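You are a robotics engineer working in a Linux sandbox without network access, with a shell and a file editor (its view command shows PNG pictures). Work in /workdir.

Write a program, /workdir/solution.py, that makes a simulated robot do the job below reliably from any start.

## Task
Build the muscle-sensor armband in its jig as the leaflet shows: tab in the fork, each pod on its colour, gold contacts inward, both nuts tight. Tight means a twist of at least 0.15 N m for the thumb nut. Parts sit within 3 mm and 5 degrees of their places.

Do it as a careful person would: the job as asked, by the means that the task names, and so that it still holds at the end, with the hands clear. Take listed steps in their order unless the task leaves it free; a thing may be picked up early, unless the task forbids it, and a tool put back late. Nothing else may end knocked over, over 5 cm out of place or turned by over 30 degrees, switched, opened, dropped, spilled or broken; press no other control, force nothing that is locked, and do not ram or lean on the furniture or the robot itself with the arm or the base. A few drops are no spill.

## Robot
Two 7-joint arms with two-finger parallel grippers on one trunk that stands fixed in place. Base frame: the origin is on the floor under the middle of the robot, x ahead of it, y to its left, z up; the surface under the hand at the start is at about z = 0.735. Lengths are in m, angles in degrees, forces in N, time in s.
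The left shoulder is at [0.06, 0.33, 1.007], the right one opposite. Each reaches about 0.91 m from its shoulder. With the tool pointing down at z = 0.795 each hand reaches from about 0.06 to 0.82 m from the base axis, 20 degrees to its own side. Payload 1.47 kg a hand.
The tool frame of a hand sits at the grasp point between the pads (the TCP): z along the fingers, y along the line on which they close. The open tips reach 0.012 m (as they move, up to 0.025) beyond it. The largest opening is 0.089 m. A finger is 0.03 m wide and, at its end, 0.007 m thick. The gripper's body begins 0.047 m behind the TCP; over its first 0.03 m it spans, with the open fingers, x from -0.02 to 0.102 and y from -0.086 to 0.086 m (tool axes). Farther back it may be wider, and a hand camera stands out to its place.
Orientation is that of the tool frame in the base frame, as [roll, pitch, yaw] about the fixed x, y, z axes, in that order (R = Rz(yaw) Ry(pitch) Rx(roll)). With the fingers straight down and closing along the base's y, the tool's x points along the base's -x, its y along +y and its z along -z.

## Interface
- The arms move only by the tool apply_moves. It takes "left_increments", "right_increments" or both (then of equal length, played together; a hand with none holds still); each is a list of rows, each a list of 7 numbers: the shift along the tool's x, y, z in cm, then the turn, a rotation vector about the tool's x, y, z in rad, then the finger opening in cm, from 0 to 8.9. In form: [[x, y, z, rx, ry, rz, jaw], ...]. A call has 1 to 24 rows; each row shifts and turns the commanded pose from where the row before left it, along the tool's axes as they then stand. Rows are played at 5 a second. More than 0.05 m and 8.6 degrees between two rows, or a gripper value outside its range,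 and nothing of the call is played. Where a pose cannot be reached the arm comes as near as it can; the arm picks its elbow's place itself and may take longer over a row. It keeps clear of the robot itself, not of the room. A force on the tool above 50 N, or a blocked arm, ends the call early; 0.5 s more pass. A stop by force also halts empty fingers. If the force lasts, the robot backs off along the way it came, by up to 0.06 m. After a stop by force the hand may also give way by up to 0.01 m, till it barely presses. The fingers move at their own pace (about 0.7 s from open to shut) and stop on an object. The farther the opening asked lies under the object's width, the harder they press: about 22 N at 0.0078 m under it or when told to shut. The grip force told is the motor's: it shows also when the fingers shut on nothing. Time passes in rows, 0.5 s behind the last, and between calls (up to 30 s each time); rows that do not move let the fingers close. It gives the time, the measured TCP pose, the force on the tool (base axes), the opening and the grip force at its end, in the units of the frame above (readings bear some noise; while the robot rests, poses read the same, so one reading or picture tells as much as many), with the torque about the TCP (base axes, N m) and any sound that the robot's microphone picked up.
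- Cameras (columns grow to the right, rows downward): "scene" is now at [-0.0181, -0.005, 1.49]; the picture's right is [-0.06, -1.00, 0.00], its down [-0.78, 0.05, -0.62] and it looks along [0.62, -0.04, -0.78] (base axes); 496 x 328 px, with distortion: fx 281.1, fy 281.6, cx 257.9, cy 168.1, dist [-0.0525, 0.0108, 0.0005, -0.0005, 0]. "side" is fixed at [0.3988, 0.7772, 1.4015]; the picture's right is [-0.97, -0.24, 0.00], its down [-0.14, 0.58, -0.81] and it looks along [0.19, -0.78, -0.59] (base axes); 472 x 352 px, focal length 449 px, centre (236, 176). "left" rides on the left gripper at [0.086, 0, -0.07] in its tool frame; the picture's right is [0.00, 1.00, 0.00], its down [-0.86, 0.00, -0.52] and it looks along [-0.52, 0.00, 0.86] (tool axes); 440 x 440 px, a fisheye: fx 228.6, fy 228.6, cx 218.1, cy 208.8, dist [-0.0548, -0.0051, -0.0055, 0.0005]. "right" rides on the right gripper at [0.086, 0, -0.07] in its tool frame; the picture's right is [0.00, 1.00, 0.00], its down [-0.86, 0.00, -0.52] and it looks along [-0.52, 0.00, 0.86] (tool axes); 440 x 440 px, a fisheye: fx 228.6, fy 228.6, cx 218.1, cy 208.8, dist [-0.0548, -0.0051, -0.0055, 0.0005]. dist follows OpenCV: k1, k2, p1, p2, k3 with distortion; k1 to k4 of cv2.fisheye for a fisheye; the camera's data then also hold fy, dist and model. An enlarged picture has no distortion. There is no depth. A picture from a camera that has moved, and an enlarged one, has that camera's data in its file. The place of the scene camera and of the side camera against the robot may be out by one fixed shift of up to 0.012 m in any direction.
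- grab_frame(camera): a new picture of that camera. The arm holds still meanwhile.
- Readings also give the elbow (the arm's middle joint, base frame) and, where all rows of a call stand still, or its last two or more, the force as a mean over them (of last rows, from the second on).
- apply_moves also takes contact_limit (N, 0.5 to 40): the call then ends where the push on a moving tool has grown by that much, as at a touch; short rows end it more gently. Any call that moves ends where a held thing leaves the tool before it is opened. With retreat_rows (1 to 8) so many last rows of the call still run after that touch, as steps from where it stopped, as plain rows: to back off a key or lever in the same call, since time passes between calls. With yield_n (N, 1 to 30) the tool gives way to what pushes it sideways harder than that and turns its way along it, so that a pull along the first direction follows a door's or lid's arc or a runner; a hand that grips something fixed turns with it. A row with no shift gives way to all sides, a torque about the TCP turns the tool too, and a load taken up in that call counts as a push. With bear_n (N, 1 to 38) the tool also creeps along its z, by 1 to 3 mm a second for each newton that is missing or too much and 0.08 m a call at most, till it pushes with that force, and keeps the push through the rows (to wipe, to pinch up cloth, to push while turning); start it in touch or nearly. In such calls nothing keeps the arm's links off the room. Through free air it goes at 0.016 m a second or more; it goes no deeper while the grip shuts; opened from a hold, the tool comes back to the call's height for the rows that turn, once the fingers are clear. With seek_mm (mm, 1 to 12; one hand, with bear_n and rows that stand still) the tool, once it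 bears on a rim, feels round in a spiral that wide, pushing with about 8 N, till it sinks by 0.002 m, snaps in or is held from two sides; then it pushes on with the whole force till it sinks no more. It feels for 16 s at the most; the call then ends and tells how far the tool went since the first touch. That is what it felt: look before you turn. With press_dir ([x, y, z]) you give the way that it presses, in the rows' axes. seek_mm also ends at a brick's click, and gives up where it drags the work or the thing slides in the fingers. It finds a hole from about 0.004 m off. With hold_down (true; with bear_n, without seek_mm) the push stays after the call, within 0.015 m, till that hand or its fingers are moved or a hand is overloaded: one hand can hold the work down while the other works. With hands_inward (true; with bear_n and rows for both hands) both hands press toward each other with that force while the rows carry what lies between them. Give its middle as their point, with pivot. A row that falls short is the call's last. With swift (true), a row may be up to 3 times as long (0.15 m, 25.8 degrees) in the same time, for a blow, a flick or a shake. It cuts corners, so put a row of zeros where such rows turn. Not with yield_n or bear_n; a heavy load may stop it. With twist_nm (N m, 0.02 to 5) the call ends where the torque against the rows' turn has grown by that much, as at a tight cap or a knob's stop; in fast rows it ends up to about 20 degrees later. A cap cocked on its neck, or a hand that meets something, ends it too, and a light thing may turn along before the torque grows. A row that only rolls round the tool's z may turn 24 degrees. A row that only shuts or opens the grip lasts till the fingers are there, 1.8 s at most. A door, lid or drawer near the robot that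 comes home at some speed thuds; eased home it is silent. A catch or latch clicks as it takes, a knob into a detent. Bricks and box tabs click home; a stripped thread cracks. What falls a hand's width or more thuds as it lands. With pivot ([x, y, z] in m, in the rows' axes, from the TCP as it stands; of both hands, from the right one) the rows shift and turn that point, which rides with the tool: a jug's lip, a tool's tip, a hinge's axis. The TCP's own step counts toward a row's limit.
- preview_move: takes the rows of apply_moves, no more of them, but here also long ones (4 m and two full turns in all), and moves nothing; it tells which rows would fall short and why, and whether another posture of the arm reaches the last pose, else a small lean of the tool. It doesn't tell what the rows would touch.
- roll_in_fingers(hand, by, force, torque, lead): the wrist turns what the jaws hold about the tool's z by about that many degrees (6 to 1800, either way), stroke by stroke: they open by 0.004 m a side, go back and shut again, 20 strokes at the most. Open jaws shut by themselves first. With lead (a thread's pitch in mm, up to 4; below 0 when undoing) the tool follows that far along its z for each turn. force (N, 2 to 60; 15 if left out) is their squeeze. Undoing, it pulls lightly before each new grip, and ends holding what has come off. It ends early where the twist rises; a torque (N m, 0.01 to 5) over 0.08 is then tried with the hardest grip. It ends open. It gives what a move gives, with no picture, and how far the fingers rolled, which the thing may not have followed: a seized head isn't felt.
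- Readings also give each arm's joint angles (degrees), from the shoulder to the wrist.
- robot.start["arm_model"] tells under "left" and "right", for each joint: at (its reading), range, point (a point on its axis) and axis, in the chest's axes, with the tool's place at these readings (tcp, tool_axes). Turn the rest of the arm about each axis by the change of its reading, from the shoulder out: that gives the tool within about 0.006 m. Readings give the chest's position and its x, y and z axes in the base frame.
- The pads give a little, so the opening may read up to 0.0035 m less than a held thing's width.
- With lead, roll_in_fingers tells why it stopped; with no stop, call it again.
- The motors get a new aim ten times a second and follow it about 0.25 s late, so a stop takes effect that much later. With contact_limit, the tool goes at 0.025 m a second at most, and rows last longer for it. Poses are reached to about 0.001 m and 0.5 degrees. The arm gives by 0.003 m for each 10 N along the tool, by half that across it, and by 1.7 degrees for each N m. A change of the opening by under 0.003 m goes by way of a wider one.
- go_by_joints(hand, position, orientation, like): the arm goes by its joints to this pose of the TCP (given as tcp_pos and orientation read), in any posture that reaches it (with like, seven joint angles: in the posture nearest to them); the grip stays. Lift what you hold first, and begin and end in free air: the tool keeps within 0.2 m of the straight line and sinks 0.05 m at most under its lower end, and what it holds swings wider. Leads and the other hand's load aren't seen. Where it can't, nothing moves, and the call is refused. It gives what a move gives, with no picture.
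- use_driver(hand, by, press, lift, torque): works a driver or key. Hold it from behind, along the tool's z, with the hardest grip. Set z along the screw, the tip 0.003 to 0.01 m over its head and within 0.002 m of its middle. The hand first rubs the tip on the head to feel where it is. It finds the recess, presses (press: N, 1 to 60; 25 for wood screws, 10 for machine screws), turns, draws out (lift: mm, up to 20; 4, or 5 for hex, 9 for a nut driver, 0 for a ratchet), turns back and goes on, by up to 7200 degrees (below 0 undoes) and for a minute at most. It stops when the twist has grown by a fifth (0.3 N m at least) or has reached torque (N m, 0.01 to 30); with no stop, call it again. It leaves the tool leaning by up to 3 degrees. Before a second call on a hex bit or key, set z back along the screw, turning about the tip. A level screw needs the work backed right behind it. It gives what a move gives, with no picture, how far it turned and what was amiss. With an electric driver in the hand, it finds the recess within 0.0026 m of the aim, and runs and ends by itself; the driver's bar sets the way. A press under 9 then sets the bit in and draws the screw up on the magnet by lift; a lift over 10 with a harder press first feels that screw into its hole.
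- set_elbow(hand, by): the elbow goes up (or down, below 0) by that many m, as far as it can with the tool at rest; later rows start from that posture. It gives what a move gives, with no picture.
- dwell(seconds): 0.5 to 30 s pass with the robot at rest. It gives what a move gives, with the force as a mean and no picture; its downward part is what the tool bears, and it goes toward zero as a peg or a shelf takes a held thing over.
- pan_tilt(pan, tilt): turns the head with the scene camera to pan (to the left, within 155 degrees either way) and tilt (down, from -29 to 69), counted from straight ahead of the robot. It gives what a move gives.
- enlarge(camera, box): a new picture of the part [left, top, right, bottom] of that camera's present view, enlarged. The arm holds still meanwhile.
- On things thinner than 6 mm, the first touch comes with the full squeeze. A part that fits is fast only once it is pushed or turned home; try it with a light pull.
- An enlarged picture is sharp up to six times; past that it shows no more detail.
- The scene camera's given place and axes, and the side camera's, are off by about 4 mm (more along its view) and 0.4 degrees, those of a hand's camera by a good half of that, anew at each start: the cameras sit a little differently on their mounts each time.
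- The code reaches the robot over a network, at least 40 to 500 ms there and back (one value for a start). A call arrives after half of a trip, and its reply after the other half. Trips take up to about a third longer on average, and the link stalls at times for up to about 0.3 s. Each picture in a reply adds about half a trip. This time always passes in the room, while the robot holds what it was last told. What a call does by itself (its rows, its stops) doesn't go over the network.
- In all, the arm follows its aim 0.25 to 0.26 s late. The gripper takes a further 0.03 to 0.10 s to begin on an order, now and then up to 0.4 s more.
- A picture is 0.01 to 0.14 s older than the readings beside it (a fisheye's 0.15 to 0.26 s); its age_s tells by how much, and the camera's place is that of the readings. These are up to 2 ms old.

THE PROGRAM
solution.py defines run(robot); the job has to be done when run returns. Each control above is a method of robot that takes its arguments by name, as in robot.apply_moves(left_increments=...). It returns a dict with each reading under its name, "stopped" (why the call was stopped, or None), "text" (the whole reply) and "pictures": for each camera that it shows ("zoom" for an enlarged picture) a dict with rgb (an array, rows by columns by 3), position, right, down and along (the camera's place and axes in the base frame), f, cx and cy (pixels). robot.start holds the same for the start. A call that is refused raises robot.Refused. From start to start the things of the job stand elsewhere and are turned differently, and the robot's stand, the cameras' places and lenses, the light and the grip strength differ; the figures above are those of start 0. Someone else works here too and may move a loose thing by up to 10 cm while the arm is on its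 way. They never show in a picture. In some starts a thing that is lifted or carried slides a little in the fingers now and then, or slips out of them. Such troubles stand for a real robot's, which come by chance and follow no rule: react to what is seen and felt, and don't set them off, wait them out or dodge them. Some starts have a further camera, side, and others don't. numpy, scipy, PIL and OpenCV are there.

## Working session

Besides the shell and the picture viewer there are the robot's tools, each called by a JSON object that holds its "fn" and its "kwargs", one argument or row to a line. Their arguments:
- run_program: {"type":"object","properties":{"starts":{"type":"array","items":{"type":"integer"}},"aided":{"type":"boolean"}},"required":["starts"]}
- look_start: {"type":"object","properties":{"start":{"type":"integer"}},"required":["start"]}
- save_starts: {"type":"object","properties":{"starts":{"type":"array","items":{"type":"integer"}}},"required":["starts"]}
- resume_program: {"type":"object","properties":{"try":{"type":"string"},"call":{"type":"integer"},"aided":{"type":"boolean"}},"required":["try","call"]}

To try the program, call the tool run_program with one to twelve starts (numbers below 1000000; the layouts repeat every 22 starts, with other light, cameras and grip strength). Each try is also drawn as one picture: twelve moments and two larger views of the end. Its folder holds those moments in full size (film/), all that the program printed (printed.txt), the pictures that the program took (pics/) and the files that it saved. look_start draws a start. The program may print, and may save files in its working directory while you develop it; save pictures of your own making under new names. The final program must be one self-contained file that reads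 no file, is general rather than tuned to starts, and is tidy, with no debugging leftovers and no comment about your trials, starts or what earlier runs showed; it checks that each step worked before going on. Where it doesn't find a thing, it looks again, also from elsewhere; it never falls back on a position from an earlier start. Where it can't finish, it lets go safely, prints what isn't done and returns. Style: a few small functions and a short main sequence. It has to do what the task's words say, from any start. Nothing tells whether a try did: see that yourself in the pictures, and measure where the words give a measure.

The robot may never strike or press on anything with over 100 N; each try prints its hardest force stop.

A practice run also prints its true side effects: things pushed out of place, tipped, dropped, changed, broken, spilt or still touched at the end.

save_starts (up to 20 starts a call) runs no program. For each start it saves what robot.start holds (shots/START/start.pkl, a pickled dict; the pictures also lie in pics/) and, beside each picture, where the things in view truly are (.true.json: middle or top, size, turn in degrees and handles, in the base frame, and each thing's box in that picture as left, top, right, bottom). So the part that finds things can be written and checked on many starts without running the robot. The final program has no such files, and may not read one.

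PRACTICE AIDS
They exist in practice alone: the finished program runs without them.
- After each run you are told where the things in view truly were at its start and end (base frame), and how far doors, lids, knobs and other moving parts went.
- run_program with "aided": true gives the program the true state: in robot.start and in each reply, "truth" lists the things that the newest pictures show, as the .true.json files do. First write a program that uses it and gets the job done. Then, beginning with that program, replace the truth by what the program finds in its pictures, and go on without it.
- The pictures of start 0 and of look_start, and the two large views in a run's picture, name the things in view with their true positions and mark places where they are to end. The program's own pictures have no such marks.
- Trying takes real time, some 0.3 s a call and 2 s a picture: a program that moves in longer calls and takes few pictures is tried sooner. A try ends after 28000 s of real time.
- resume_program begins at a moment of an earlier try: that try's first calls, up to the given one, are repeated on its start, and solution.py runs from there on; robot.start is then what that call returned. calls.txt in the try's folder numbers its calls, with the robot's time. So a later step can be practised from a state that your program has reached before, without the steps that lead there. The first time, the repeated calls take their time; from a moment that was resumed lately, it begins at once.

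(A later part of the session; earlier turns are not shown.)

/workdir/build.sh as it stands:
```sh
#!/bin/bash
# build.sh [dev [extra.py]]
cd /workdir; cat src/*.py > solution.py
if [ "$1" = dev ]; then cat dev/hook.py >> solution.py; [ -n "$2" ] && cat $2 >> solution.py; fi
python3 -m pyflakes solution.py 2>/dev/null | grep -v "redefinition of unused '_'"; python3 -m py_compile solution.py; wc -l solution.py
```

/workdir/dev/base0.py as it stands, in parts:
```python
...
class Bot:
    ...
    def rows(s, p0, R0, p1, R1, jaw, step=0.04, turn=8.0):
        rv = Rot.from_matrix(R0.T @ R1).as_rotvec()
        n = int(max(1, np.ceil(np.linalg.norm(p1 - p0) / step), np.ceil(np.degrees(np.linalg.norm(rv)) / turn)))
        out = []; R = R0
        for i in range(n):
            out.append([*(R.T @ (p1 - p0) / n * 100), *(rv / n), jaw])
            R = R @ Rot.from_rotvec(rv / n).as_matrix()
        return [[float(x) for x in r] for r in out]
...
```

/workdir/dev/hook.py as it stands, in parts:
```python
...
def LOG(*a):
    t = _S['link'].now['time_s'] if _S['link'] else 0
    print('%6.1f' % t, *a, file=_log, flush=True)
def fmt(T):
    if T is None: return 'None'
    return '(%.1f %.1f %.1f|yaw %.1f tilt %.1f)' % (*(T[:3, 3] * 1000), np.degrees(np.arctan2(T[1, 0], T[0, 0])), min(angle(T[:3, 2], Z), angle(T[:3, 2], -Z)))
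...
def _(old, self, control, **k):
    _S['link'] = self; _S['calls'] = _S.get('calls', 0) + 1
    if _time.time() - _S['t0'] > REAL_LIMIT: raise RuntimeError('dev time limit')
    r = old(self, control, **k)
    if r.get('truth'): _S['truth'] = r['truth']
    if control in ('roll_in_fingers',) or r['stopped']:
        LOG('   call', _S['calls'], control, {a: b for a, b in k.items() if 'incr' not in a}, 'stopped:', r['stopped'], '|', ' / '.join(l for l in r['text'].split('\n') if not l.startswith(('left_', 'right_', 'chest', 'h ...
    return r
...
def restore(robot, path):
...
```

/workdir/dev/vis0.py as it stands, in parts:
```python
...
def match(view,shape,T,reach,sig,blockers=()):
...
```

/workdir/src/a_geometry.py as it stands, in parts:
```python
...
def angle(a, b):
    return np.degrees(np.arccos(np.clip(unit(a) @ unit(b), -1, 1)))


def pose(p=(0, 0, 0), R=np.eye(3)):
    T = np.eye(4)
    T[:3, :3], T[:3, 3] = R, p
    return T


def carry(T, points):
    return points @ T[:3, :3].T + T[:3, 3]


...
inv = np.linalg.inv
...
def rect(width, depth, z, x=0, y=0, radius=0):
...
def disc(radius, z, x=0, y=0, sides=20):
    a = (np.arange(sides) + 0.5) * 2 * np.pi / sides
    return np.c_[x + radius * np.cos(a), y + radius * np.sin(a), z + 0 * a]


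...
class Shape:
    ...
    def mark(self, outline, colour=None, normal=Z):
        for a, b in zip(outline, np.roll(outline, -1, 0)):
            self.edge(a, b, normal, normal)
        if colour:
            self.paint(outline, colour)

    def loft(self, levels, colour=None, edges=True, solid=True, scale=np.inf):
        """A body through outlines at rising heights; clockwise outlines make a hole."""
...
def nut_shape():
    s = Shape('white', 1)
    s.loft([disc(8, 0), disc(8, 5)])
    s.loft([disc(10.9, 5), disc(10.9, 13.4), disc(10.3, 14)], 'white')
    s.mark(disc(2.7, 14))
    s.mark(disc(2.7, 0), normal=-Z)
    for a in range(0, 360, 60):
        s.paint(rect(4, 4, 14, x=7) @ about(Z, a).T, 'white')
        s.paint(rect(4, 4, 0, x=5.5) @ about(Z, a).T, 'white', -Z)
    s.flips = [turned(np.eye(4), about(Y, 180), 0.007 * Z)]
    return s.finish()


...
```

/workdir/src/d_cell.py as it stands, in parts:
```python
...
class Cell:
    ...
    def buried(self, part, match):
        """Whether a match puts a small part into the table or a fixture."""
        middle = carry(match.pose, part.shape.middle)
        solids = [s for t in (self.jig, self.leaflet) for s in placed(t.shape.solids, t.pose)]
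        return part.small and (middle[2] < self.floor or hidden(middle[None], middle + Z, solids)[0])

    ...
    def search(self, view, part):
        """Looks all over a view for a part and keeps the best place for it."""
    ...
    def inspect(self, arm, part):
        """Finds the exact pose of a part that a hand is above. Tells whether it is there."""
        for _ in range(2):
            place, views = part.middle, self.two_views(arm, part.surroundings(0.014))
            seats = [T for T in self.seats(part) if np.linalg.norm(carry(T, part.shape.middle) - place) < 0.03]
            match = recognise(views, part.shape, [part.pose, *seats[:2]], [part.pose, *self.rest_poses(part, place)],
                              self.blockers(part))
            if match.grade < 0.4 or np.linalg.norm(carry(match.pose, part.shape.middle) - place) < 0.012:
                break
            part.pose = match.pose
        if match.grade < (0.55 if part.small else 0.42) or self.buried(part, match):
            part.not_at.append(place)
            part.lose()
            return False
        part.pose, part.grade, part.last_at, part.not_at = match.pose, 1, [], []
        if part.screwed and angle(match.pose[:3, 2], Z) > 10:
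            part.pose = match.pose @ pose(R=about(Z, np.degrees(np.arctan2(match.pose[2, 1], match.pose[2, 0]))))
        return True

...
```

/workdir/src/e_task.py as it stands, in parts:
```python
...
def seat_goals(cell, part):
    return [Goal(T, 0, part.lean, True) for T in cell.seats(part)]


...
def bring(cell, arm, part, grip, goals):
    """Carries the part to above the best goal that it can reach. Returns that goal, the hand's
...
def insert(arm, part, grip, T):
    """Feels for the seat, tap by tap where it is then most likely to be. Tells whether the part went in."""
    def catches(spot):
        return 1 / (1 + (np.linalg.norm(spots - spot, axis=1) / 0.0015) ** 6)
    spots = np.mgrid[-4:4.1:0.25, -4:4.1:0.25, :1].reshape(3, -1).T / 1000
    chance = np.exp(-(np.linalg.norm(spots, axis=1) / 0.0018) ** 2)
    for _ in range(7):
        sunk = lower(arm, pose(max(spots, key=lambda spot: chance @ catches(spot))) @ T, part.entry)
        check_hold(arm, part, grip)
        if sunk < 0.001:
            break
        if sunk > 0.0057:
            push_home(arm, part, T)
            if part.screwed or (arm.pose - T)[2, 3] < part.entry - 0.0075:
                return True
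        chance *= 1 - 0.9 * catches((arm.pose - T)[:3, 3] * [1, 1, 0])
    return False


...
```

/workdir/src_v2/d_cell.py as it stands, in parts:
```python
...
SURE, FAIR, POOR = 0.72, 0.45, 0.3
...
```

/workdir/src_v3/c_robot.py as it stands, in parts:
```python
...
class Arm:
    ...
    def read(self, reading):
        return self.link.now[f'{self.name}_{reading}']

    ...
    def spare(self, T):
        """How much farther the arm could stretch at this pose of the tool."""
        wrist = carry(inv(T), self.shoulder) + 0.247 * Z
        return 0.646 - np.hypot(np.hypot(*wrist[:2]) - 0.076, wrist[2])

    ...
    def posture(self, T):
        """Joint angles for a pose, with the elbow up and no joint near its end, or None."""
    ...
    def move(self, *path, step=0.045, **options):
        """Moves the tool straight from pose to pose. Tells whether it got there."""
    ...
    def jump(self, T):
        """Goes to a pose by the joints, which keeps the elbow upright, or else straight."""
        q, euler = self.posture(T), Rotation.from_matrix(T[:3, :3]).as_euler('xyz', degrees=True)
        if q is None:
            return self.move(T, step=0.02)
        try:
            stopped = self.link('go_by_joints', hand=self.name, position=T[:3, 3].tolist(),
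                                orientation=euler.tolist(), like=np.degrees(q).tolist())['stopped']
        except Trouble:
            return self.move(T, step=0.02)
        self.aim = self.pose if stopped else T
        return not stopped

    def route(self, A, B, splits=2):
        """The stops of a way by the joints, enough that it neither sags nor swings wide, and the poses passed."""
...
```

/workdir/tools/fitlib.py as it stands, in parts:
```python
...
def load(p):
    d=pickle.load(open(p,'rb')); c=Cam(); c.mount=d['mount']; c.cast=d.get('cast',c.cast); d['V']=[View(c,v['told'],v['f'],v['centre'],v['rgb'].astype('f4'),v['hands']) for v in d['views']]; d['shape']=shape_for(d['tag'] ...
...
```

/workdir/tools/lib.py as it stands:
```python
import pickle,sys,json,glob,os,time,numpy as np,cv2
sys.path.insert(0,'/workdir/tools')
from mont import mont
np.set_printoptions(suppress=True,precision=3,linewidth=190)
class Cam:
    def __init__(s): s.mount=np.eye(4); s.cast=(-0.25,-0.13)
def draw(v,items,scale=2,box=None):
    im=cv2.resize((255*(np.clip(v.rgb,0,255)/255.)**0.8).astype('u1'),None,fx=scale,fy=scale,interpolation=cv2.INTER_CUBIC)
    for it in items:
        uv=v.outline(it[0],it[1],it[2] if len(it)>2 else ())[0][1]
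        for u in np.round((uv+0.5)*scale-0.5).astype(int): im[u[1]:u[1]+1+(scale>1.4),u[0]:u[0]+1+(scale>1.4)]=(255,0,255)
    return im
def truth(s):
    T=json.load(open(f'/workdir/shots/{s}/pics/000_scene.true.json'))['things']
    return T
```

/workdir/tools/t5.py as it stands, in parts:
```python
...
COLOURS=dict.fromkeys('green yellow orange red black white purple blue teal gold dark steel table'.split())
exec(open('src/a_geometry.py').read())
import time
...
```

```bash
cd /workdir && grep -H "inspect.*nut\|measure.*nut" runs/0*/log.txt | grep -v "truth-mid.*tilt [0-6] " | cut -c1-250; ls v | head -50; ls dev
```

```text
runs/013_start3/log.txt:1411.7   inspect first nut o083 g0.83 m61 (605.8 -60.5 735.2|yaw -0.2 tilt 0.8) d[-0.6 -0.2  0.2] r[-0.6 -0.6  0.8]
runs/013_start3/log.txt:1430.7   measure first nut o084 g0.62 m34 g0.62 m34 (655.9 48.6 821.9|yaw 0.5 tilt 0.8) in tool d[-0.6 -0.5  0.2] r[ 0.3 -0.9 -0.2]
runs/013_start3/log.txt:1442.5   measure first nut o085 g0.64 m37 g0.64 m37 (656.4 47.8 821.9|yaw 0.7 tilt 0.4) in tool d[-0.2  0.2  0.4] r[ 0.1 -0.1 -0.4]
runs/013_start3/log.txt:1479.4   inspect first nut o086 g0.23 m-12 g0.38 m12 g0.35 m6 g0.38 m5 (674.7 85.8 800.0|yaw 26.0 tilt 56.0) d[18.4 37.9  0.6] r[-41.  -38.4  10.6]
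runs/013_start3/log.txt:1520.2   inspect first nut o088 g0.00 m-43 g0.00 m-17 g0.09 m-1 g0.12 m0 (787.3 668.5 720.8|yaw -13.7 tilt 64.3) d[-34.6 -23.1 -14.2] r[-47.3 -45.1 -33.2]
runs/013_start3/log.txt:1564.2   inspect first nut o090 g0.00 m-inf g0.25 m-2 g0.21 m-6 g0.15 m-7 (625.8 83.4 803.2|yaw -143.0 tilt 58.2) d[ 63.7 -12.9  60.2] r[  25.8 -119.2   -6.6]
runs/013_start3/log.txt:1605.4   inspect first nut o092 g0.15 m-4 g0.20 m7 g0.21 m5 g0.26 m11 (827.8 676.4 725.8|yaw 7.6 tilt 85.9) d[ 32.9 -22.2  -9.1] r[-93.  -14.5  -3.3]
runs/013_start3/log.txt:1645.1   inspect first nut o094 g0.00 m-49 g0.00 m-43 g0.00 m-40 g0.00 m-27 (755.8 765.2 717.4|yaw 9.1 tilt 31.4) d[-31.9  30.4 -17.6] r[17.8 25.9  3.9]
runs/013_start3/log.txt:1684.2   inspect first nut o096 g0.34 m6 g0.00 m-inf g0.15 m-inf g0.00 m-inf (562.3 80.1 715.5|yaw -108.5 tilt 73.6) d[  0.2   6.8 -27.5] r[  89.4  -24.7 -117. ]
runs/013_start3/log.txt:1721.7   inspect first nut o098 g0.25 m8 g0.29 m22 g0.29 m22 g0.29 m22 (868.0 469.7 740.1|yaw 33.9 tilt 50.4) d[-6.7  3.1  5.1] r[34.8 36.9 21.6]
runs/013_start3/log.txt:1786.9   inspect first nut o100 g0.00 m-inf g0.20 m20 g0.29 m26 g0.27 m26 (846.7 186.2 789.8|yaw -6.5 tilt 65.7) d[-25.  -28.6  54.8] r[-49.8 -44.1 -27.7]
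runs/013_start3/log.txt:1868.3   inspect first nut o102 g0.29 m21 g0.29 m21 g0.30 m22 g0.30 m22 (871.4 414.4 755.0|yaw -17.2 tilt 34.3) d[ -9.7 -11.4  20. ] r[-25.2 -23.7 -22.3]
runs/013_start3/log.txt:1929.3   inspect first nut o104 g0.00 m-inf g0.00 m-inf g0.31 m20 g0.00 m-inf (854.2 220.4 787.3|yaw -52.9 tilt 18.1) d[-31.6   4.6  52.3] r[ 15.2  11.  -53.1]
runs/013_start4/log.txt:1015.2   inspect first nut o067 g0.88 m64 (813.1 -260.7 735.5|yaw 1.2 tilt 0.6) d[-2.  -0.2  0.5] r[-0.2 -0.5  1.7]
runs/013_start4/log.txt:1030.9   measure first nut o068 g0.46 m23 g0.47 m24 (497.2 51.0 825.9|yaw -0.1 tilt 1.5) in tool d[-0.7 -0.9 -0. ] r[ 1.3 -0.8  0.4]
runs/013_start4/log.txt:1050.1   inspect first nut o069 g0.84 m60 (500.5 50.1 735.8|yaw 0.3 tilt 0.8) d[2.5 0.1 0.7] r[-0.5 -0.6  0.3]
runs/013_start4/log.txt:1070.8   inspect first nut o071 g0.85 m63 (500.7 50.3 735.9|yaw -0.6 tilt 0.7) d[0.3 0.1 0.1] r[ 0.2 -0.1 -0.9]
runs/013_start4/log.txt:1086.9   measure first nut o072 g0.60 m33 g0.59 m31 (655.7 48.1 821.4|yaw -0.2 tilt 0.7) in tool d[-0.4 -0.7  0.6] r[-0.5 -0.7  0.5]
runs/013_start4/log.txt:1254.4   inspect first nut o073 g0.85 m63 (655.4 47.2 799.7|yaw 0.2 tilt 0.1) d[-0.5  0.5  0.9] r[-0.4 -0.1 -0.1]
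runs/013_start4/log.txt:1273.9   inspect second nut o075 g0.84 m62 (474.8 -123.6 734.8|yaw -2.2 tilt 0.2) d[-1.   0.  -0.2] r[ 0.1  0.2 -3.5]
runs/013_start4/log.txt:1290.2   measure second nut o076 g0.53 m25 g0.55 m27 (655.1 151.8 821.9|yaw -0.6 tilt 1.6) in tool d[-0.9 -0.4  0. ] r[ 0.7 -1.4  0.7]
runs/013_start4/log.txt:1455.9   inspect second nut o077 g0.91 m70 (655.5 153.0 799.4|yaw 2.8 tilt 0.6) d[0.  0.3 0.1] r[-0.6  0.4  2.6]
a.jpg
a.png
a.txt
b.png
b.txt
g1.pkl
g2.pkl
m.jpg
m.png
m1.jpg
mem.txt
mock.txt
mock_a.txt
mock_b.txt
o.txt
o1.txt
o2.txt
prep.pkl
s0.png
s1.png
s10.png
s2.png
s3.png
s4.png
s5.png
s6.png
s7.png
s8.png
s9.png
src_v1
t21.txt
t24a.txt
t24b.txt
base0.py
hook.py
kin.py
vis0.py
x1.py
x2.py
x3.py
x4.py
x5.py
```

```bash
cd /workdir && python3 tools/t31.py 'runs/017_*' | cut -c1-260; python3 - <<'E'
import re,glob,collections
C=collections.defaultdict(list)
for f in sorted(glob.glob('runs/017_*/log.txt')):
    for l in open(f):
        m=re.search(r'TRANSFER (.*) (seat|aside)',l)
        if m: k=m[1].split()[-1] if 'ring' not in m[1] else m[1]; n=0; seat=m[2]=='seat'
        if 'lower:' in l: n+=1
        if 'RESULT' in l and 'done' in l: C[k].append(n)
for k in C: print(k,sorted(C[k]))
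E
```

```text
017_start0 first off [0.6 0.2] 0.6:4.0 2.6:4.3 1.4:4.3 2.4:4.3
017_start0 first off [ 2.3 -0.5] 2.4:5.0 0.2:3.9 2.3:5.0 2.3:4.9 2.4:4.7 4.0:5.1 0.8:4.6 1.3:4.6 2.5:4.4 1.3:4.6 0.8:3.7 3.8:4.3 1.3:4.4 2.4:4.2 1.5:4.5
017_start2 first off [1.5 0.2] 1.5:4.3
017_start2 first off [ 0.4 -0.1] 0.4:3.6 1.7:4.2 2.6:4.1 1.7:4.2
017_start3 first off [1.3 0. ] 1.3:4.4 2.3:4.4
017_start3 first off [1.5 0.2] 1.5:3.9 2.1:3.9 2.5:4.2
017_start4 first off [ 1.6 -1.1] 1.9:4.4 2.4:4.4
017_start4 first off [ 2.7 -1.8] 3.2:4.3 2.0:4.3 1.6:3.7 2.3:4.0 3.2:4.3
017_start5 first off [0. 0.] 
017_start5 first off [1.8 1.2] 2.2:4.0 2.3:4.1
017_start6 first off [0. 0.] 
017_start6 first off [ 2.5 -2.5] 3.5:4.3 2.0:4.2 2.3:4.4 1.7:3.3 2.4:4.2 5.0:4.3
017_start7 first off [0. 0.] 
017_start7 first off [1.5 0.8] 1.7:4.2
017_start8 first off [ 2.1 -1.5] 2.6:4.3 1.5:4.3 2.1:4.4
017_start8 first off [ 1.8 -0.7] 1.9:4.1 1.8:4.1 0.5:3.5 3.2:4.0 2.0:4.1 0.6:3.4 3.6:4.1 0.9:3.5 2.1:4.2 3.4:4.4
('inspect', 'black pod') 31 median 0.78 0.69/1(4:013) 0.71/1(5:025) 0.71/3(5:052) 0.72/1(5:056) 0.72/2(5:054) 0.73/1(5:026)
('inspect', 'blue pod') 26 median 0.79 0.68/2(5:019) 0.68/2(6:019) 0.69/2(6:021) 0.72/1(8:066) 0.74/2(5:021) 0.76/2(6:073)
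('inspect', 'green pod') 29 median 0.82 0.73/2(5:036) 0.74/1(6:012) 0.76/1(8:038) 0.76/2(5:012) 0.77/1(7:042) 0.78/1(3:033)
('inspect', 'nut') 47 median 0.85 0.65/2(5:074) 0.75/1(2:071) 0.76/1(5:076) 0.79/1(0:072) 0.80/1(7:080) 0.80/1(5:085)
('inspect', 'orange pod') 23 median 0.82 0.54/1F(0:035) 0.58/1(0:038) 0.72/1(7:048) 0.79/2(7:050) 0.79/2(0:040) 0.80/1(3:039)
('inspect', 'pod ring') 19 median 0.65 0.59/9(7:036) 0.61/8(2:027) 0.62/7(6:029) 0.63/8(4:024) 0.64/8(5:032) 0.64/8(4:026)
('inspect', 'purple pod') 28 median 0.80 0.70/1(0:013) 0.71/1(6:014) 0.71/1(5:017) 0.76/0(8:062) 0.76/0(0:017) 0.76/2(3:061)
('inspect', 'red pod') 25 median 0.80 0.71/1(3:043) 0.72/1(6:015) 0.73/1(2:015) 0.73/2(7:054) 0.77/0(4:049) 0.78/1(5:048)
('inspect', 'top ring') 16 median 0.85 0.70/2(5:070) 0.76/2(5:072) 0.78/1(0:062) 0.80/0(8:068) 0.81/1(4:079) 0.82/1(4:077)
('inspect', 'white pod') 42 median 0.77 0.28/41F(3:015) 0.33/35F(8:013) 0.37/43F(3:016) 0.41/28F(7:015) 0.43/37F(7:014) 0.49/111F(7:016)
('inspect', 'yellow pod') 33 median 0.83 0.70/2(5:038) 0.74/2(8:042) 0.75/1(2:014) 0.75/1(0:021) 0.77/1(6:039) 0.78/1(0:033)
('measure', 'black pod') 13 median 0.80 0.61/2(5:051) 0.72/2(7:021) 0.76/3(5:055) 0.78/1(5:027) 0.79/2(8:025) 0.79/3(8:053)
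('measure', 'blue pod') 10 median 0.81 0.59/4(6:020) 0.65/2(5:020) 0.77/1(8:065) 0.78/1(7:073) 0.81/2(4:074) 0.81/3(6:074)
('measure', 'green pod') 11 median 0.85 0.80/1(8:037) 0.82/3(3:032) 0.84/2(5:035) 0.84/3(2:032) 0.85/2(7:041) 0.85/3(2:020)
('measure', 'nut') 31 median 0.55 0.40/4(3:081) 0.41/1(5:080) 0.42/1(5:082) 0.48/1(2:076) 0.50/1(4:082) 0.50/2(8:086)
('measure', 'orange pod') 10 median 0.85 0.64/2(8:045) 0.71/2(6:046) 0.80/2(2:040) 0.84/3(6:050) 0.85/1(5:043) 0.85/1(3:040)
('measure', 'pod ring') 9 median 0.71 0.19/74(3:024) 0.69/7(6:028) 0.69/9(3:028) 0.70/7(2:028) 0.71/8(0:024) 0.72/9(8:033)
('measure', 'purple pod') 11 median 0.85 0.62/2(0:016) 0.77/4(2:056) 0.81/3(7:069) 0.82/2(0:055) 0.83/2(8:061) 0.85/1(4:070)
('measure', 'red pod') 11 median 0.86 0.69/1(4:048) 0.82/3(7:053) 0.83/2(8:049) 0.84/2(3:048) 0.84/2(2:044) 0.86/1(3:044)
('measure', 'top ring') 8 median 0.85 0.79/1(5:071) 0.80/1(0:063) 0.83/0(8:069) 0.84/2(3:068) 0.85/1(6:078) 0.85/1(4:078)
('measure', 'white pod') 14 median 0.79 0.59/2(2:052) 0.60/3(8:021) 0.67/2(7:029) 0.68/4(4:021) 0.71/7(6:024) 0.75/3(6:066)
('measure', 'yellow pod') 14 median 0.80 0.68/1(0:020) 0.70/2(4:040) 0.73/1(4:036) 0.74/3(5:039) 0.78/2(2:036) 0.78/2(6:038)
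pod ring [1, 1, 1, 1, 1, 1, 1, 1]
pod [1, 1, 1, 1, 1, 1, 1, 1, 1, 1, 1, 1, 1, 1, 1, 1, 1, 1, 1, 1, 1, 1, 1, 1, 1, 1, 1, 1, 1, 1, 1, 1, 1, 1, 1, 1, 1, 1, 1, 1, 1, 1, 1, 1, 1, 1, 1, 1, 1, 1, 1, 1, 2, 2, 2, 2, 2, 2, 2, 2, 2, 2, 3, 4]
top ring [1, 1, 1, 1, 1, 1, 2, 4]
nut [1, 1, 1, 2, 2, 3, 3, 3, 4, 4, 5, 5, 6, 7, 11, 16]
```

```bash
cd /workdir && cp -r src src_v4 && python3 - <<'E'
import re
def sub(f,a,b):
    s=open(f).read(); assert s.count(a)==1,(f,a,s.count(a)); open(f,'w').write(s.replace(a,b))
sub('src/a_geometry.py','''    s.loft([disc(8, 0), disc(8, 5)])
    s.loft([disc(10.9, 5), disc(10.9, 13.4), disc(10.3, 14)], 'white')
    s.mark(disc(2.7, 14))
    s.mark(disc(2.7, 0), normal=-Z)
''','''    s.loft([disc(6.8, 0), disc(6.8, 4.8)])
    s.loft([disc(10.9, 4.8), disc(10.9, 13.1), disc(10.15, 14)], 'white')
    s.mark(disc(10.15, 14))
    s.mark(disc(2.85, 14))
    s.mark(disc(2.85, 0), normal=-Z)
''')
sub('src/a_geometry.py','rect(4, 4, 0, x=5.5)','rect(3.5, 3.5, 0, x=4.8)')
sub('dev/hook.py','''    r = old(self, control, **k)
    if r.get('truth')''','''    try: r = old(self, control, **k)
    except Trouble as e: _S['calls'] -= 1; LOG('   REFUSED', e, {a: b for a, b in k.items() if 'incr' not in a}); raise
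    if r.get('truth')''')
E
cat > dev/x6.py <<'E'

def run(robot):
    import pickle
    cell = restore(robot, STATE)
    cell.link.now.update(robot.start)
    arm = cell.arms[0]; arm.aim, arm.jaw = arm.pose, 0
    print(fmt(arm.pose), arm.read('joint angles'))
    part = cell.parts[2]
    grip = min(part.grips, key=lambda g: g.cost + np.linalg.norm(g.pose[:3, 3] - [0.0075, -0.0008, 0.0485]) * 1e4 + angle(g.pose[:3, 0], -X) / 100)
    print(fmt(grip.pose))
    part.pose = arm.pose @ inv(grip.pose)
    try: bring(cell, arm, part, grip, seat_goals(cell, part))
    except Trouble as e: print(e)
E
ls runs/017_start6/state_02*; sed -n 225,240p runs/017_start6/calls.txt; grep -n "Refused\|refused" runs/017_start6/*.txt | head
```

```text
runs/017_start6/state_0209.pkl
runs/017_start6/state_0243.pkl
runs/017_start6/state_0272.pkl
225 483.1 s go_by_joints
226 484.4 s apply_moves
227 487.7 s apply_moves
228 489.1 s apply_moves
229 491.3 s apply_moves
230 492.9 s go_by_joints
231 494.7 s dwell
232 494.9 s enlarge
233 497.1 s apply_moves
234 501.6 s apply_moves
235 505.7 s apply_moves
236 507.0 s apply_moves
237 508.7 s apply_moves
238 509.8 s apply_moves
239 511.5 s dwell
240 511.7 s enlarge
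```

```bash
cd /workdir && cat > dev/x6.py <<'E'

def run(robot):
    cell = restore(robot, '/workdir/runs/017_start6/state_0243.pkl')
    cell.link.now.update(robot.start); _S['calls'] = 262
    arm = cell.arms[0]; arm.aim, arm.jaw = arm.pose, 0
    print(fmt(arm.pose), arm.read('joint angles'))
    part = cell.parts[2]
    grip = min(part.grips, key=lambda g: g.cost + np.linalg.norm(g.pose[:3, 3] - [0.0075, -0.0008, 0.0485]) * 1e4 + angle(g.pose[:3, 0], X) / 100)
    print(fmt(grip.pose))
    part.pose = arm.pose @ inv(grip.pose)
    old = Arm.jump
    def jump(self, T):
        print('jump', fmt(T), 'spare', self.spare(T), np.degrees(self.posture(T)), 'now', self.read('joint angles'), self.spare(self.pose)); return old(self, T)
    Arm.jump = jump
    try: bring(cell, arm, part, grip, seat_goals(cell, part))
    except Trouble as e: print(e)
    print(open('log.txt').read())
E
./build.sh dev dev/x6.py
```

```text
1574 solution.py
```

{"fn": "resume_program", "kwargs": {
  "try": "017_start6",
  "call": 262,
  "aided": true
}}

```text
start 6: the program ran to its end; ended at 552 s after 3 calls; force stops 0; side effects: ab yellow is still touched; picture: runs/018_start6/film.png
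truly, at the start (base frame, m): pod ring middle [0.616, 0.281, 0.768], turned 129.0 degrees; top ring middle [0.638, -0.07, 0.74], turned -96.0 degrees; sensor pod middle [0.615, 0.117, 0.77], turned -52.0 degrees; sensor pod middle [0.797, -0.201, 0.743], turned 118.0 degrees; sensor pod middle [0.767, 0.073, 0.762], turned -80.0 degrees; sensor pod middle [0.83, 0.333, 0.762], turned -159.0 degrees; sensor pod middle [0.694, 0.029, 0.77], turned -132.0 degrees; sensor pod middle [0.822, 0.456, 0.762], turned -173.0 degrees; sensor pod middle [0.727, 0.151, 0.77], turned 129.0 degrees; sensor pod middle [0.755, -0.279, 0.762], turned -144.0 degrees; thumb nut middle [0.571, -0.236, 0.742], turned -15.0 degrees; thumb nut middle [0.43, -0.231, 0.742], turned 65.0 degrees
truly, at the end (base frame, m): pod ring middle [0.647, 0.1, 0.776], turned -90.0 degrees; top ring middle [0.549, -0.106, 0.74], turned -95.0 degrees; sensor pod middle [0.486, 0.05, 0.762], turned -45.0 degrees; sensor pod middle [0.797, -0.201, 0.743], turned 118.0 degrees; sensor pod middle [0.761, 0.074, 0.851], turned -88.0 degrees; sensor pod middle [0.686, 0.142, 0.771], turned 144.0 degrees; sensor pod middle [0.498, -0.031, 0.762], turned -135.0 degrees; sensor pod middle [0.822, 0.456, 0.762], turned -173.0 degrees; sensor pod middle [0.473, 0.117, 0.743], turned 135.0 degrees; sensor pod middle [0.755, -0.279, 0.762], turned -144.0 degrees; thumb nut middle [0.571, -0.236, 0.742], turned -15.0 degrees; thumb nut middle [0.43, -0.231, 0.742], turned 65.0 degrees; leaflet middle [0.901, 0.089, 0.868], turned -89.0 degrees; power bank middle [0.935, 0.45, 0.743], turned -82.0 degrees; insulating tape middle [0.955, -0.3, 0.744], turned -90.0 degrees
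(764.6 80.9 784.5|yaw 99.7 tilt 15.9) [16.0, 68.1, -0.9, 43.4, 16.8, 61.8, 108.5]
(7.5 -0.8 48.5|yaw -0.0 tilt 15.0)
jump (700.6 110.5 894.7|yaw -71.1 tilt 13.4) spare 0.0011580744943805454 [ 23.1  60.6   0.   35.7 -11.4  90.8 -47.8] now [15.7, 65.2, -1.3, 34.2, 15.9, 73.6, 111.5] 0.0005219255462691752
the left arm was stopped on its way
 550.0      move 263 left 2 {'step': 0.015} (765.0 81.3 873.5|yaw 99.8 tilt 15.9) d[ 0.4  0.4 -1.1] r[-0.  -0.   0.1] F [-0.2, -0.1, -0.5] gap 16.8 24.7 ey 0.25 q3 -1 q7 112 
 550.0    REFUSED go_by_joints was refused: it found no way there; nothing moved {'hand': 'left', 'position': [0.7006128927076548, 0.11052770004438353, 0.8946716242050228], 'orientation': [-177.64464461795149, 13.213757660025756, -71.13001494774005], 'like': [23.065319000924987, 60.62472794432539, 0.0, 35.74835927151005, -11.39064154858242, 90.75396185606947, -47.793496976811454]}
 551.5      move 264 left 1 {'step': 0.02} (759.8 82.2 873.5|yaw 92.1 tilt 15.3) d[ 59.2 -28.3 -21.2] r[ -5.3   2.1 164. ] F [-0.2, 0.8, 0.3] gap 16.8 24.9 ey 0.25 q3 0 q7 105 STOP
 551.5      jump 264 left (700.6 110.5 894.7|yaw -71.1 tilt 13.4) d[ 59.2 -28.3 -21.2] r[ -5.3   2.1 164. ] elbow [0.3437, 0.253, 1.0628] False
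```

```bash
cd /workdir && for f in runs/01[5-7]_*/log.txt; do awk -v f=$f '/ jump /{n++; if (prev ~ /move .*step.: 0.02/ && pc==$3) print f, $0} {prev=$0; pc=$3} END{print f, n}' $f | cut -c1-200; done; python3 - <<'E'
import pickle,numpy as np
d=pickle.load(open('/workdir/runs/017_start6/state_0243.pkl','rb'))
print(d['start']['arm_model']['left']['range'])
E
```

```text
runs/015_start4/log.txt 8
runs/016_start1/log.txt 94
runs/016_start3/log.txt 1121.8      jump 439 left (466.8 174.3 892.8|yaw -91.1 tilt 23.3) d[ 1.  -0.3  0.7] r[-0.1  0.2  0.1] elbow [0.0869, 0.3946, 1.2959] True
runs/016_start3/log.txt 1148.7      jump 450 left (472.6 219.3 872.0|yaw 179.9 tilt 45.2) d[-0.7  0.6 -0. ] r[-0.2 -0.3 -0.1] elbow [0.0656, 0.3326, 1.3053] True
runs/016_start3/log.txt 1158.2      jump 454 left (492.5 211.1 873.9|yaw -13.1 tilt 54.7) d[-0.1 -0.1 -0.4] r[ 0.1  0.2 -0. ] elbow [0.1422, 0.2685, 1.2835] True
runs/016_start3/log.txt 1173.8      jump 460 left (473.6 219.5 876.4|yaw 179.8 tilt 43.3) d[-0.2 -0.3  1.2] r[ 0.1 -0.1 -0.1] elbow [0.0649, 0.335, 1.3057] True
runs/016_start3/log.txt 215
runs/017_start0/log.txt 98
runs/017_start2/log.txt 95
runs/017_start3/log.txt 93
runs/017_start4/log.txt  592.1      jump 268 left (469.4 97.4 872.6|yaw -135.0 tilt 45.0) d[-0.2  0.9 -0.2] r[0.2 0.  0. ] elbow [0.1354, 0.2509, 1.2854] True
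runs/017_start4/log.txt 1049.1      jump 505 right (438.0 9.3 892.8|yaw 96.3 tilt 22.0) d[ 0.9  0.  -1. ] r[-0.1 -0.1 -0.2] elbow [0.1, -0.2654, 1.2967] True
runs/017_start4/log.txt 108
runs/017_start5/log.txt 104
runs/017_start6/log.txt  560.3      jump 265 left (700.6 110.5 894.7|yaw -71.1 tilt 13.4) d[ 58.4 -27.1 -19. ] r[ -5.3   2.1 162.9] elbow [0.3417, 0.2547, 1.0555] False
runs/017_start6/log.txt  768.0      jump 360 left (333.7 20.3 906.4|yaw -45.0 tilt 60.0) d[ 1.6 -0.1 -0.1] r[-0.2  0.   0. ] elbow [0.07, 0.4016, 1.2936] True
runs/017_start6/log.txt 102
runs/017_start7/log.txt 102
runs/017_start8/log.txt 97
[[-175.0, 175.0], [-116.0, 118.0], [-175.0, 175.0], [-3.0, 181.0], [-175.0, 175.0], [-95.0, 178.0], [-175.0, 175.0]]
```

```bash
cd /workdir && cat > tools/sub.py <<'E'
def sub(f,a,b):
    f='/workdir/src/'+f if '/' not in f else f
    s=open(f).read(); assert s.count(a)==1,(f,a,s.count(a)); open(f,'w').write(s.replace(a,b))
E
python3 - <<'E'
exec(open('/workdir/tools/sub.py').read())
sub('c_robot.py','''        """Goes to a pose by the joints, which keeps the elbow upright, or else straight."""
        q, euler = self.posture(T), Rotation.from_matrix(T[:3, :3]).as_euler('xyz', degrees=True)
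        if q is None:
            return self.move(T, step=0.02)
        try:
            stopped = self.link('go_by_joints', hand=self.name, position=T[:3, 3].tolist(),
                                orientation=euler.tolist(), like=np.degrees(q).tolist())['stopped']
        except Trouble:
            return self.move(T, step=0.02)
        self.aim = self.pose if stopped else T
        return not stopped
''','''        """Goes to a pose by the joints, which keeps the elbow upright, or else along that way in rows."""
        q, euler = self.posture(T), Rotation.from_matrix(T[:3, :3]).as_euler('xyz', degrees=True)
        if q is not None:
            with suppress(Trouble):
                stopped = self.link('go_by_joints', hand=self.name, position=T[:3, 3].tolist(),
                                    orientation=euler.tolist(), like=np.degrees(q).tolist())['stopped']
                self.aim = self.pose if stopped else T
                return not stopped
        _, passed = self.route(self.aim, T, 0) or ([], [])
        return self.move(*passed[1:-1], T, step=0.02)
''')
sub('d_cell.py','''        """Finds the exact pose of a part that a hand is above. Tells whether it is there."""
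        for _ in range(2):''','''        """Finds the exact pose of a part that a hand is above. Tells whether it is there."""
        sure, expected = part.grade > SURE, part.middle
        for _ in range(2):''')
sub('d_cell.py','''            if match.grade < 0.4 or np.linalg.norm(carry(match.pose, part.shape.middle) - place) < 0.012:
                break
            part.pose = match.pose
        if match.grade < (0.55 if part.small else 0.42) or self.buried(part, match):''','''            part.pose = match.pose
            if match.grade < 0.4 or np.linalg.norm(part.middle - place) < 0.012:
                break
        likely = not part.small or sure and np.linalg.norm(part.middle - expected) < 0.005
        if match.grade < (0.42 if likely else 0.55) or self.buried(part, match):
            part.pose = pose(expected - part.middle) @ part.pose''')
sub('e_task.py','''/ 0.0015) ** 6)''','''/ (0.0009 if part.screwed else 0.0015)) ** 6)''')
sub('e_task.py','''    for _ in range(7):
        sunk''','''    for _ in range(12 if part.screwed else 7):
        sunk''')
E
./build.sh dev dev/x6.py; sed -n '/def inspect/,/return True/p' src/d_cell.py
```

```text
1576 solution.py
    def inspect(self, arm, part):
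        """Finds the exact pose of a part that a hand is above. Tells whether it is there."""
        sure, expected = part.grade > SURE, part.middle
        for _ in range(2):
            place, views = part.middle, self.two_views(arm, part.surroundings(0.014))
            seats = [T for T in self.seats(part) if np.linalg.norm(carry(T, part.shape.middle) - place) < 0.03]
            match = recognise(views, part.shape, [part.pose, *seats[:2]], [part.pose, *self.rest_poses(part, place)],
                              self.blockers(part))
            part.pose = match.pose
            if match.grade < 0.4 or np.linalg.norm(part.middle - place) < 0.012:
                break
        likely = not part.small or sure and np.linalg.norm(part.middle - expected) < 0.005
        if match.grade < (0.42 if likely else 0.55) or self.buried(part, match):
            part.pose = pose(expected - part.middle) @ part.pose
            part.not_at.append(place)
            part.lose()
            return False
        part.pose, part.grade, part.last_at, part.not_at = match.pose, 1, [], []
        if part.screwed and angle(match.pose[:3, 2], Z) > 10:
            part.pose = match.pose @ pose(R=about(Z, np.degrees(np.arctan2(match.pose[2, 1], match.pose[2, 0]))))
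        return True
```

{"fn": "resume_program", "kwargs": {
  "try": "017_start6",
  "call": 262,
  "aided": true
}}

```text
start 6: the program ran to its end; ended at 562 s after 8 calls; force stops 0; side effects: ab yellow is still touched; picture: runs/019_start6/film.png
truly, at the start (base frame, m): pod ring middle [0.616, 0.281, 0.768], turned 129.0 degrees; top ring middle [0.638, -0.07, 0.74], turned -96.0 degrees; sensor pod middle [0.615, 0.117, 0.77], turned -52.0 degrees; sensor pod middle [0.797, -0.201, 0.743], turned 118.0 degrees; sensor pod middle [0.767, 0.073, 0.762], turned -80.0 degrees; sensor pod middle [0.83, 0.333, 0.762], turned -159.0 degrees; sensor pod middle [0.694, 0.029, 0.77], turned -132.0 degrees; sensor pod middle [0.822, 0.456, 0.762], turned -173.0 degrees; sensor pod middle [0.727, 0.151, 0.77], turned 129.0 degrees; sensor pod middle [0.755, -0.279, 0.762], turned -144.0 degrees; thumb nut middle [0.571, -0.236, 0.742], turned -15.0 degrees; thumb nut middle [0.43, -0.231, 0.742], turned 65.0 degrees
truly, at the end (base frame, m): pod ring middle [0.647, 0.1, 0.776], turned -90.0 degrees; top ring middle [0.549, -0.106, 0.74], turned -95.0 degrees; sensor pod middle [0.486, 0.05, 0.762], turned -45.0 degrees; sensor pod middle [0.797, -0.201, 0.743], turned 118.0 degrees; sensor pod middle [0.701, 0.114, 0.853], turned 109.0 degrees; sensor pod middle [0.686, 0.142, 0.771], turned 144.0 degrees; sensor pod middle [0.498, -0.031, 0.762], turned -135.0 degrees; sensor pod middle [0.822, 0.456, 0.762], turned -173.0 degrees; sensor pod middle [0.473, 0.117, 0.743], turned 135.0 degrees; sensor pod middle [0.755, -0.279, 0.762], turned -144.0 degrees; thumb nut middle [0.571, -0.236, 0.742], turned -15.0 degrees; thumb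 nut middle [0.43, -0.231, 0.742], turned 65.0 degrees; leaflet middle [0.901, 0.089, 0.868], turned -89.0 degrees; power bank middle [0.935, 0.45, 0.743], turned -82.0 degrees
(764.6 80.9 784.5|yaw 99.7 tilt 15.9) [16.0, 68.1, -0.9, 43.4, 16.8, 61.8, 108.5]
(7.5 -0.8 48.5|yaw -0.0 tilt 15.0)
jump (700.6 110.5 894.7|yaw -71.1 tilt 13.4) spare 0.0011580744943805454 [ 23.1  60.6   0.   35.7 -11.4  90.8 -47.8] now [15.7, 66.0, -1.3, 32.8, 15.8, 74.1, 111.7] -0.0002834632379741242
 550.3      move 263 left 2 {'step': 0.015} (765.6 80.5 873.7|yaw 99.8 tilt 15.9) d[ 1.  -0.4 -0.9] r[-0.  -0.   0.1] F [-0.3, -0.1, -0.3] gap 16.8 24.7 ey 0.25 q3 -1 q7 112 
 550.3    REFUSED go_by_joints was refused: it found no way there; nothing moved {'hand': 'left', 'position': [0.7006128927076548, 0.11052770004438353, 0.8946716242050228], 'orientation': [-177.64464461795149, 13.213757660025756, -71.13001494774005], 'like': [23.065319000924987, 60.62472794432539, 0.0, 35.74835927151005, -11.39064154858242, 90.75396185606947, -47.793496976811454]}
 557.1      move 265 left 25 {'step': 0.02} (701.5 109.2 893.6|yaw -70.8 tilt 13.8) d[ 0.9 -1.3 -1.1] r[ 0.4 -0.2  0.3] F [0.7, 0.2, -0.9] gap 16.8 24.6 ey 0.22 q3 7 q7 -46 
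 557.1      jump 265 left (700.6 110.5 894.7|yaw -71.1 tilt 13.4) d[ 0.9 -1.3 -1.1] r[ 0.4 -0.2  0.3] elbow [0.3207, 0.2229, 1.0966] True
 558.1      move 266 left 1 {} (704.1 106.9 873.9|yaw -70.8 tilt 13.8) d[-0.2 -2.3 -0.8] r[ 0.4 -0.2  0.3] F [0.7, 0.7, -0.2] gap 16.8 25.0 ey 0.22 q3 7 q7 -45 
 559.8   measure yellow pod o001 g0.67 m78 (704.1 114.6 823.9|yaw -71.8 tilt 4.1) in tool d[-0.7  0.7  2. ] r[0.2 1.5 0.2] truth-mid [ 0.6 -0.5  1.2] tilt 4 yaw 108.0
 562.1      move 269 left 1 {} (702.9 106.0 875.4|yaw -70.2 tilt 14.6) d[ 0.5 -1.9 -0.9] r[0.2 0.2 0.5] F [-0.5, -0.3, 0.2] gap 16.8 24.9 ey 0.22 q3 6 q7 -45
```

```bash
cd /workdir && python3 - <<'E'
exec(open('/workdir/tools/sub.py').read())
sub('d_cell.py','''            part.pose = match.pose
            if match.grade < 0.4 or np.linalg.norm(part.middle - place) < 0.012:
                break
        likely = not part.small or sure and np.linalg.norm(part.middle - expected) < 0.005
        if match.grade < (0.42 if likely else 0.55) or self.buried(part, match):
            part.pose = pose(expected - part.middle) @ part.pose
''','''            found = carry(match.pose, part.shape.middle)
            if match.grade < 0.4 or np.linalg.norm(found - place) < 0.012:
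                break
            part.pose = match.pose
        likely = not part.small or sure and np.linalg.norm(found - expected) < 0.005
        if match.grade < (0.42 if likely else 0.55) or self.buried(part, match):
''')
E
for f in dev/x[1-5].py; do echo "== $f"; head -c 900 $f; done; for s in 7 4; do grep -n "state \|TRANSFER.*nut\|RESULT top" runs/017_start$s/log.txt | tail -12; done; cat tools/mock.py | head -60
```

```text
== dev/x1.py

def run(robot):
    link = Link(robot); arm = Arm(link, 'left'); _S['link'] = link
    T = pose([0.62, 0.1, 0.93], about(Z, 100) @ DOWN)
    arm.jump(T)
    def rel(tag, *ds, **k):
        R = T[:3, :3]
        link('apply_moves', left_increments=[[*(R.T @ np.array(d) / 10).tolist(), 0, 0, 0, 8.9] for d in ds], **k)
        C[:] += np.sum(ds, 0)
        e = (arm.pose - T)[:3, 3] * 1000
        LOG(tag, 'cmd', C, 'err', e - C, 'rot', np.degrees(rotvec(arm.pose[:3, :3] @ R.T)), arm.read('joint angles'))
    C = np.zeros(3)
    for _ in range(4): rel('zero', (0, 0, 0))
    for _ in range(2): link('dwell', seconds=1); LOG('dwell', (arm.pose - T)[:3, 3] * 1000)
    for _ in range(5): rel('+y', (0, 0.3, 0))
    for _ in range(5): rel('-y', (0, -0.3, 0))
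    for _ in range(4): rel('+x', (0.3, 0, 0))
    for _ in range(4): rel('-x', (-0.3, 0, 0))
    for _ in range(6): rel('down', (0, 0, -1), (== dev/x2.py

def run(robot):
    cell = Cell(robot); L = cell.link
    for a in cell.arms: a.jump(a.home)
    L('pan_tilt', pan=6, tilt=49)
    arm = cell.arms[0]
    A = pose([0.58, 0.1, 0.88], about(X, 180)); arm.jump(A)
    box = [150, 100, 290, 240]
    def shot(): 
        r = L('enlarge', camera='left', box=box); p = r['pictures']['zoom']
        return np.float32(p['rgb']).mean(2), p, r
    for k, step in enumerate((0.02, 0.02, 0.045)):
        arm.move(A @ pose(0.08 * Y * (1 - k % 2)), step=step); p0 = arm.pose
        a, pa, ra = shot(); b, pb, rb = shot(); L('dwell', seconds=0.5); c, pc, rc = shot()
        LOG('shift', cv2.phaseCorrelate(a, c)[0], cv2.phaseCorrelate(b, c)[0], 'f', pa['f'], 'age', pa.get('age_s'), 'pos', (np.array(pa['position']) - pc['position']) * 1000, diff(p0, arm.pose), list(ra.keys())[:4])
    for T in (pose([0.45, -0.1, 0.9], about(Z, 120) @ about(X, 180)), pose([0.== dev/x3.py

def calib(self, arm, count, slack):
    jig, data, used = self.jig, [], []
    for range_, count in ((0.27, 4), (0.2, 2)):
        poses = list(self.poses_to_look_from(arm, jig.middle, range_)) or list(self.poses_to_look_from(arm, jig.middle + 0.03 * Z, range_)); used = []
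        for _ in range(min(count, len(poses))):
            used.append(max(poses, key=lambda T: min((distance(T, U)[1] for U in used), default=0) - 0.1 * angle(T[:3, 2], -Z)))
            self.go(arm, used[-1])
            for side in (-0.05, 0.05):
                T = arm.within_reach(used[-1] @ pose(side * Y))
                if clearance(hand_boxes(0.089), T, self.cloud()) < 0.01: T = used[-1]
                arm.move(T, step=0.02)
                self.link("dwell", seconds=1.0); v = arm.look(carry(jig.pose, rect(200, 200, 8, y=-10) / 1000))
                data.append(dict(told=v.told, f=v.f, centre=v.centre, rgb== dev/x4.py

def txt(r): return ' / '.join(l for l in r['text'].split('\n') if not l.startswith(('left_', 'right_', 'chest', 'head', 'time', 'left j', 'right j')))
def still(arm, n=2, **k):
    r = arm.link('apply_moves', **{f'{arm.name}_increments': [[0, 0, 0, 0, 0, 0, arm.jaw * 100]] * n}, **k)
    arm.aim = arm.pose
    return r
def run(robot):
    cell = restore(robot, '/workdir/runs/013_start4/state_0146.pkl')
    cell.look_over_table()
    part = cell.parts[1]; goals = seat_goals(cell, part)
    cell.inspect(approach(cell, part, goals)[0], part)
    arm, grip = pick(cell, part, goals)
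    for mode, dx, dy in [('seek', 0, 0), ('seek', 1, 0), ('seek', 1.7, 0), ('seek', 3, 0), ('seek', 0, 1.7), ('seek', 0, -3), ('seek', -3, 2), ('yield', 1.2, 0), ('yield', 0, 1.2), ('yield', -1.8, 0), ('bear', 1.2, 0), ('bear', 0, 1.2), ('bear', -1.8, 0), ('seek', -4, 0)]:
        goal, T, grip = bring(cell, arm,== dev/x5.py

def run(robot):
    cell = restore(robot, '/workdir/runs/013_start4/state_0146.pkl')
    cell.look_over_table()
    part = cell.parts[1]; goals = seat_goals(cell, part)
    cell.inspect(approach(cell, part, goals)[0], part)
    arm, grip = pick(cell, part, goals)
    goal, T, grip = bring(cell, arm, part, grip, goals)
    R = goal.pose[:3, :3]
    for dx, dy in [(0, 4), (0, 3), (0, 2.3), (0, 1.6), (0, -4), (0, -3), (0, -2.3), (0, -1.6), (4, 0), (3, 0), (2.3, 0), (1.6, 0), (-4, 0), (-3, 0), (-2.3, 0), (-1.6, 0), (0, 0)]:
        P = pose(R @ [dx / 1000, dy / 1000, 0]) @ T
        out = []
        arm.move(raised(arm.aim, max(0, (raised(T, goal.entry) - arm.aim)[2, 3])), step=0.002)
        arm.move(raised(P, goal.entry), step=0.004, contact_limit=4)
        out.append('entry %s' % (R.T @ (arm.pose - T)[:3, 3] * 1000))
        for limit in (3, 8, 15):
            arm.move(raised(P, -0.002319:1000.5 state 404
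348:1068.1 state 438
377:1134.6 state 472
409:1206.8 state 507
437:1275.7 state 541
465:1341.5 state 574
493:1403.2 state 607
520:1463.0 RESULT top ring done (655.8 -0.0 789.2|yaw 89.5 tilt 0.3)
521:1463.0 state 641
525:1470.9 TRANSFER first nut seat (616.0 -300.9 734.9|yaw -44.8 tilt 0.0)
554:1677.6 state 677
558:1686.3 TRANSFER second nut seat (665.4 -154.0 734.9|yaw -75.0 tilt 0.0)
418:1004.6 state 482
451:1073.0 state 520
489:1144.0 state 558
519:1210.9 state 592
548:1281.1 state 626
587:1354.2 RESULT top ring done (655.4 100.7 788.6|yaw 89.8 tilt 0.2)
588:1354.2 state 666
592:1361.7 TRANSFER first nut seat (814.9 -260.6 735.0|yaw 0.8 tilt 0.0)
615:1415.6 state 699
619:1420.2 TRANSFER first nut seat (498.1 50.4 735.3|yaw 136.1 tilt 0.1)
656:1631.9 state 739
660:1640.3 TRANSFER second nut seat (475.8 -123.6 735.0|yaw -136.2 tilt 0.0)
# planner-only simulation: true poses, perfect motion
exec(open('tools/lib.py').read())
for f in sorted(glob.glob('src/*.py')): exec(open(f).read())
PREP=pickle.load(open('v/prep.pkl','rb'))
names='red orange yellow green blue purple white black'.split()
class Robot:
    Refused=ValueError
    def __init__(s,start): s.start=start; s.r=dict(start,stopped=None); s.hold=None; s.t=0
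    def set(s,h,T,jaw=None):
        s.r[h+'_tcp_pos']=T[:3,3]; s.r[h+'_orientation']=Rotation.from_matrix(T[:3,:3]).as_euler('xyz',degrees=True)
        arm=s.cell.arms[h=='right']; q=arm.posture(T)
        if q is not None: s.r[h+'_joint angles']=np.degrees(q)
        if jaw is not None:
            s.r[h+'_finger_gap']=s.cell.last[0][1].width if jaw==0 else jaw
            s.r[h+'_grasp_force']=20*(s.r[h+'_finger_gap']>jaw+0.001)
        return dict(s.r)
    def apply_moves(s,**k):
        for h in('left','right'):
            if h+'_increments' in k:
                arm=s.cell.arms[h=='right']; T=arm.pose
                for r in k[h+'_increments']:
                    T=T@pose(np.array(r[:3])/100,turn(r[3:6])); s.t+=0.2
                    c=clearance(hand_boxes(max(r[6]/100,0.017))[2:],T,s.cell.leaflet.cloud)
                    if c<0.003 or arm.spare(T)<-0.003: print('    !! leaflet %.1f spare %.1f'%(c*1000,arm.spare(T)*1000),T[:3,3])
                s.t+=0.7
                return s.set(h,T,r[6]/100)
    def go_by_joints(s,hand,position,orientation,like): s.t+=3; return s.set(hand,pose(position,Rotation.from_euler('xyz',orientation,degrees=True).as_matrix()))
    def roll_in_fingers(s,**k): return dict(s.r,stopped='twist')
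Cell.survey=lambda s:[s.park(a) for a in s.arms]
Cell.inspect=lambda s,a,p:True
def measure(cell,arm,part,grip): part.pose=arm.pose@inv(grip.pose); return grip
_plan=plan
def plan(cell,part,goals):
    t=time.time(); r=_plan(cell,part,goals); cell.last=r,time.time()-t; return r
_tr=transfer
def transfer(cell,part,goals,way):
    p=part.middle; _tr(cell,part,goals,way); (arm,g,T),t=cell.last
    print('  %-11s %s -> %s %-5s w%.0f gtilt %.0f tilt %.0f c%.1f  %.1fs'%(part.name,p[:2],'SEAT' if part.done else part.middle[:2],arm.name,g.width*1000,angle(g.pose[:3,2],-Z),angle(T[:3,2],-Z),g.cost,t))
def setup(s):
    robot=Robot(pickle.load(open(f'shots/{s}/start.pkl','rb'))); cell=Cell(robot); robot.cell=cell; P=PREP[s]; J=P['J']; L=P['L']
    d=pickle.load(open(f'runs/006_start{s}/tiles.pkl','rb')); v=stitch(cell.head,d['tiles']); cell.head.mount=P['mount']; cell.overview=v
    if s==1:
        J2=pose([0.704,0.1,TABLE],J[:3,:3]); L=J2@inv(J)@L; cell.head.mount=inv(v.told)@J2@inv(J)@v.pose; J=J2
    cell.jig.pose=J; cell.head.look=lambda *a:v; cell.head_pose=v.told; cell.find_obstacles(); cell.leaflet.pose=L@pose(-0.004*Y); print('wall',cell.wall[0,1],'clutter',len(cell.clutter))
    if 0: pass
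    T=truth(s); by={p.name:p for p in cell.parts}
    for c,t in zip(names,[t for t in T if t['name']=='sensor pod']):
        p=by[c+' pod']
        if t['tilt']<5: p.pose=pose([*t['centre'][:2],t['foot_top_z'][0]],about(Z,t['yaw']+180))@pose([0,0.001,0])
        else: p.pose=locate([v],p.shape,resting(p.shape,np.array(t['centre']),t['foot_top_z'][0],POD_RESTS[1:],range(0,360,15)),0.01,ON_FLOOR).pose
    for n,t in zip(('first nut','second nut'),[t for t in T if t['name']=='thumb nut']): by[n].pose=pose([*t['centre'][:2],t['foot_top_z'][0]])
    for t in T:
        if 'ring' in t['name']:
            p=by[t['name']]; p.pose=locate([v],p.shape,resting(p.shape,np.array(t['centre']),TABLE,UPRIGHT,p.yaws),0.02,ON_FLOOR)[0]
    for p in cell.parts: p.grade=1
    for a in cell.arms: a.jump(a.home)
    return robot,cell
if __name__=='__main__':
  for s in map(int,sys.argv[1:]):
    robot,cell=setup(s); print('start',s,cell.jig.pose[:3,3],[len(list(cell.poses_to_look_from(a,cell.jig.middle,0.27))) for a in cell.arms])
```

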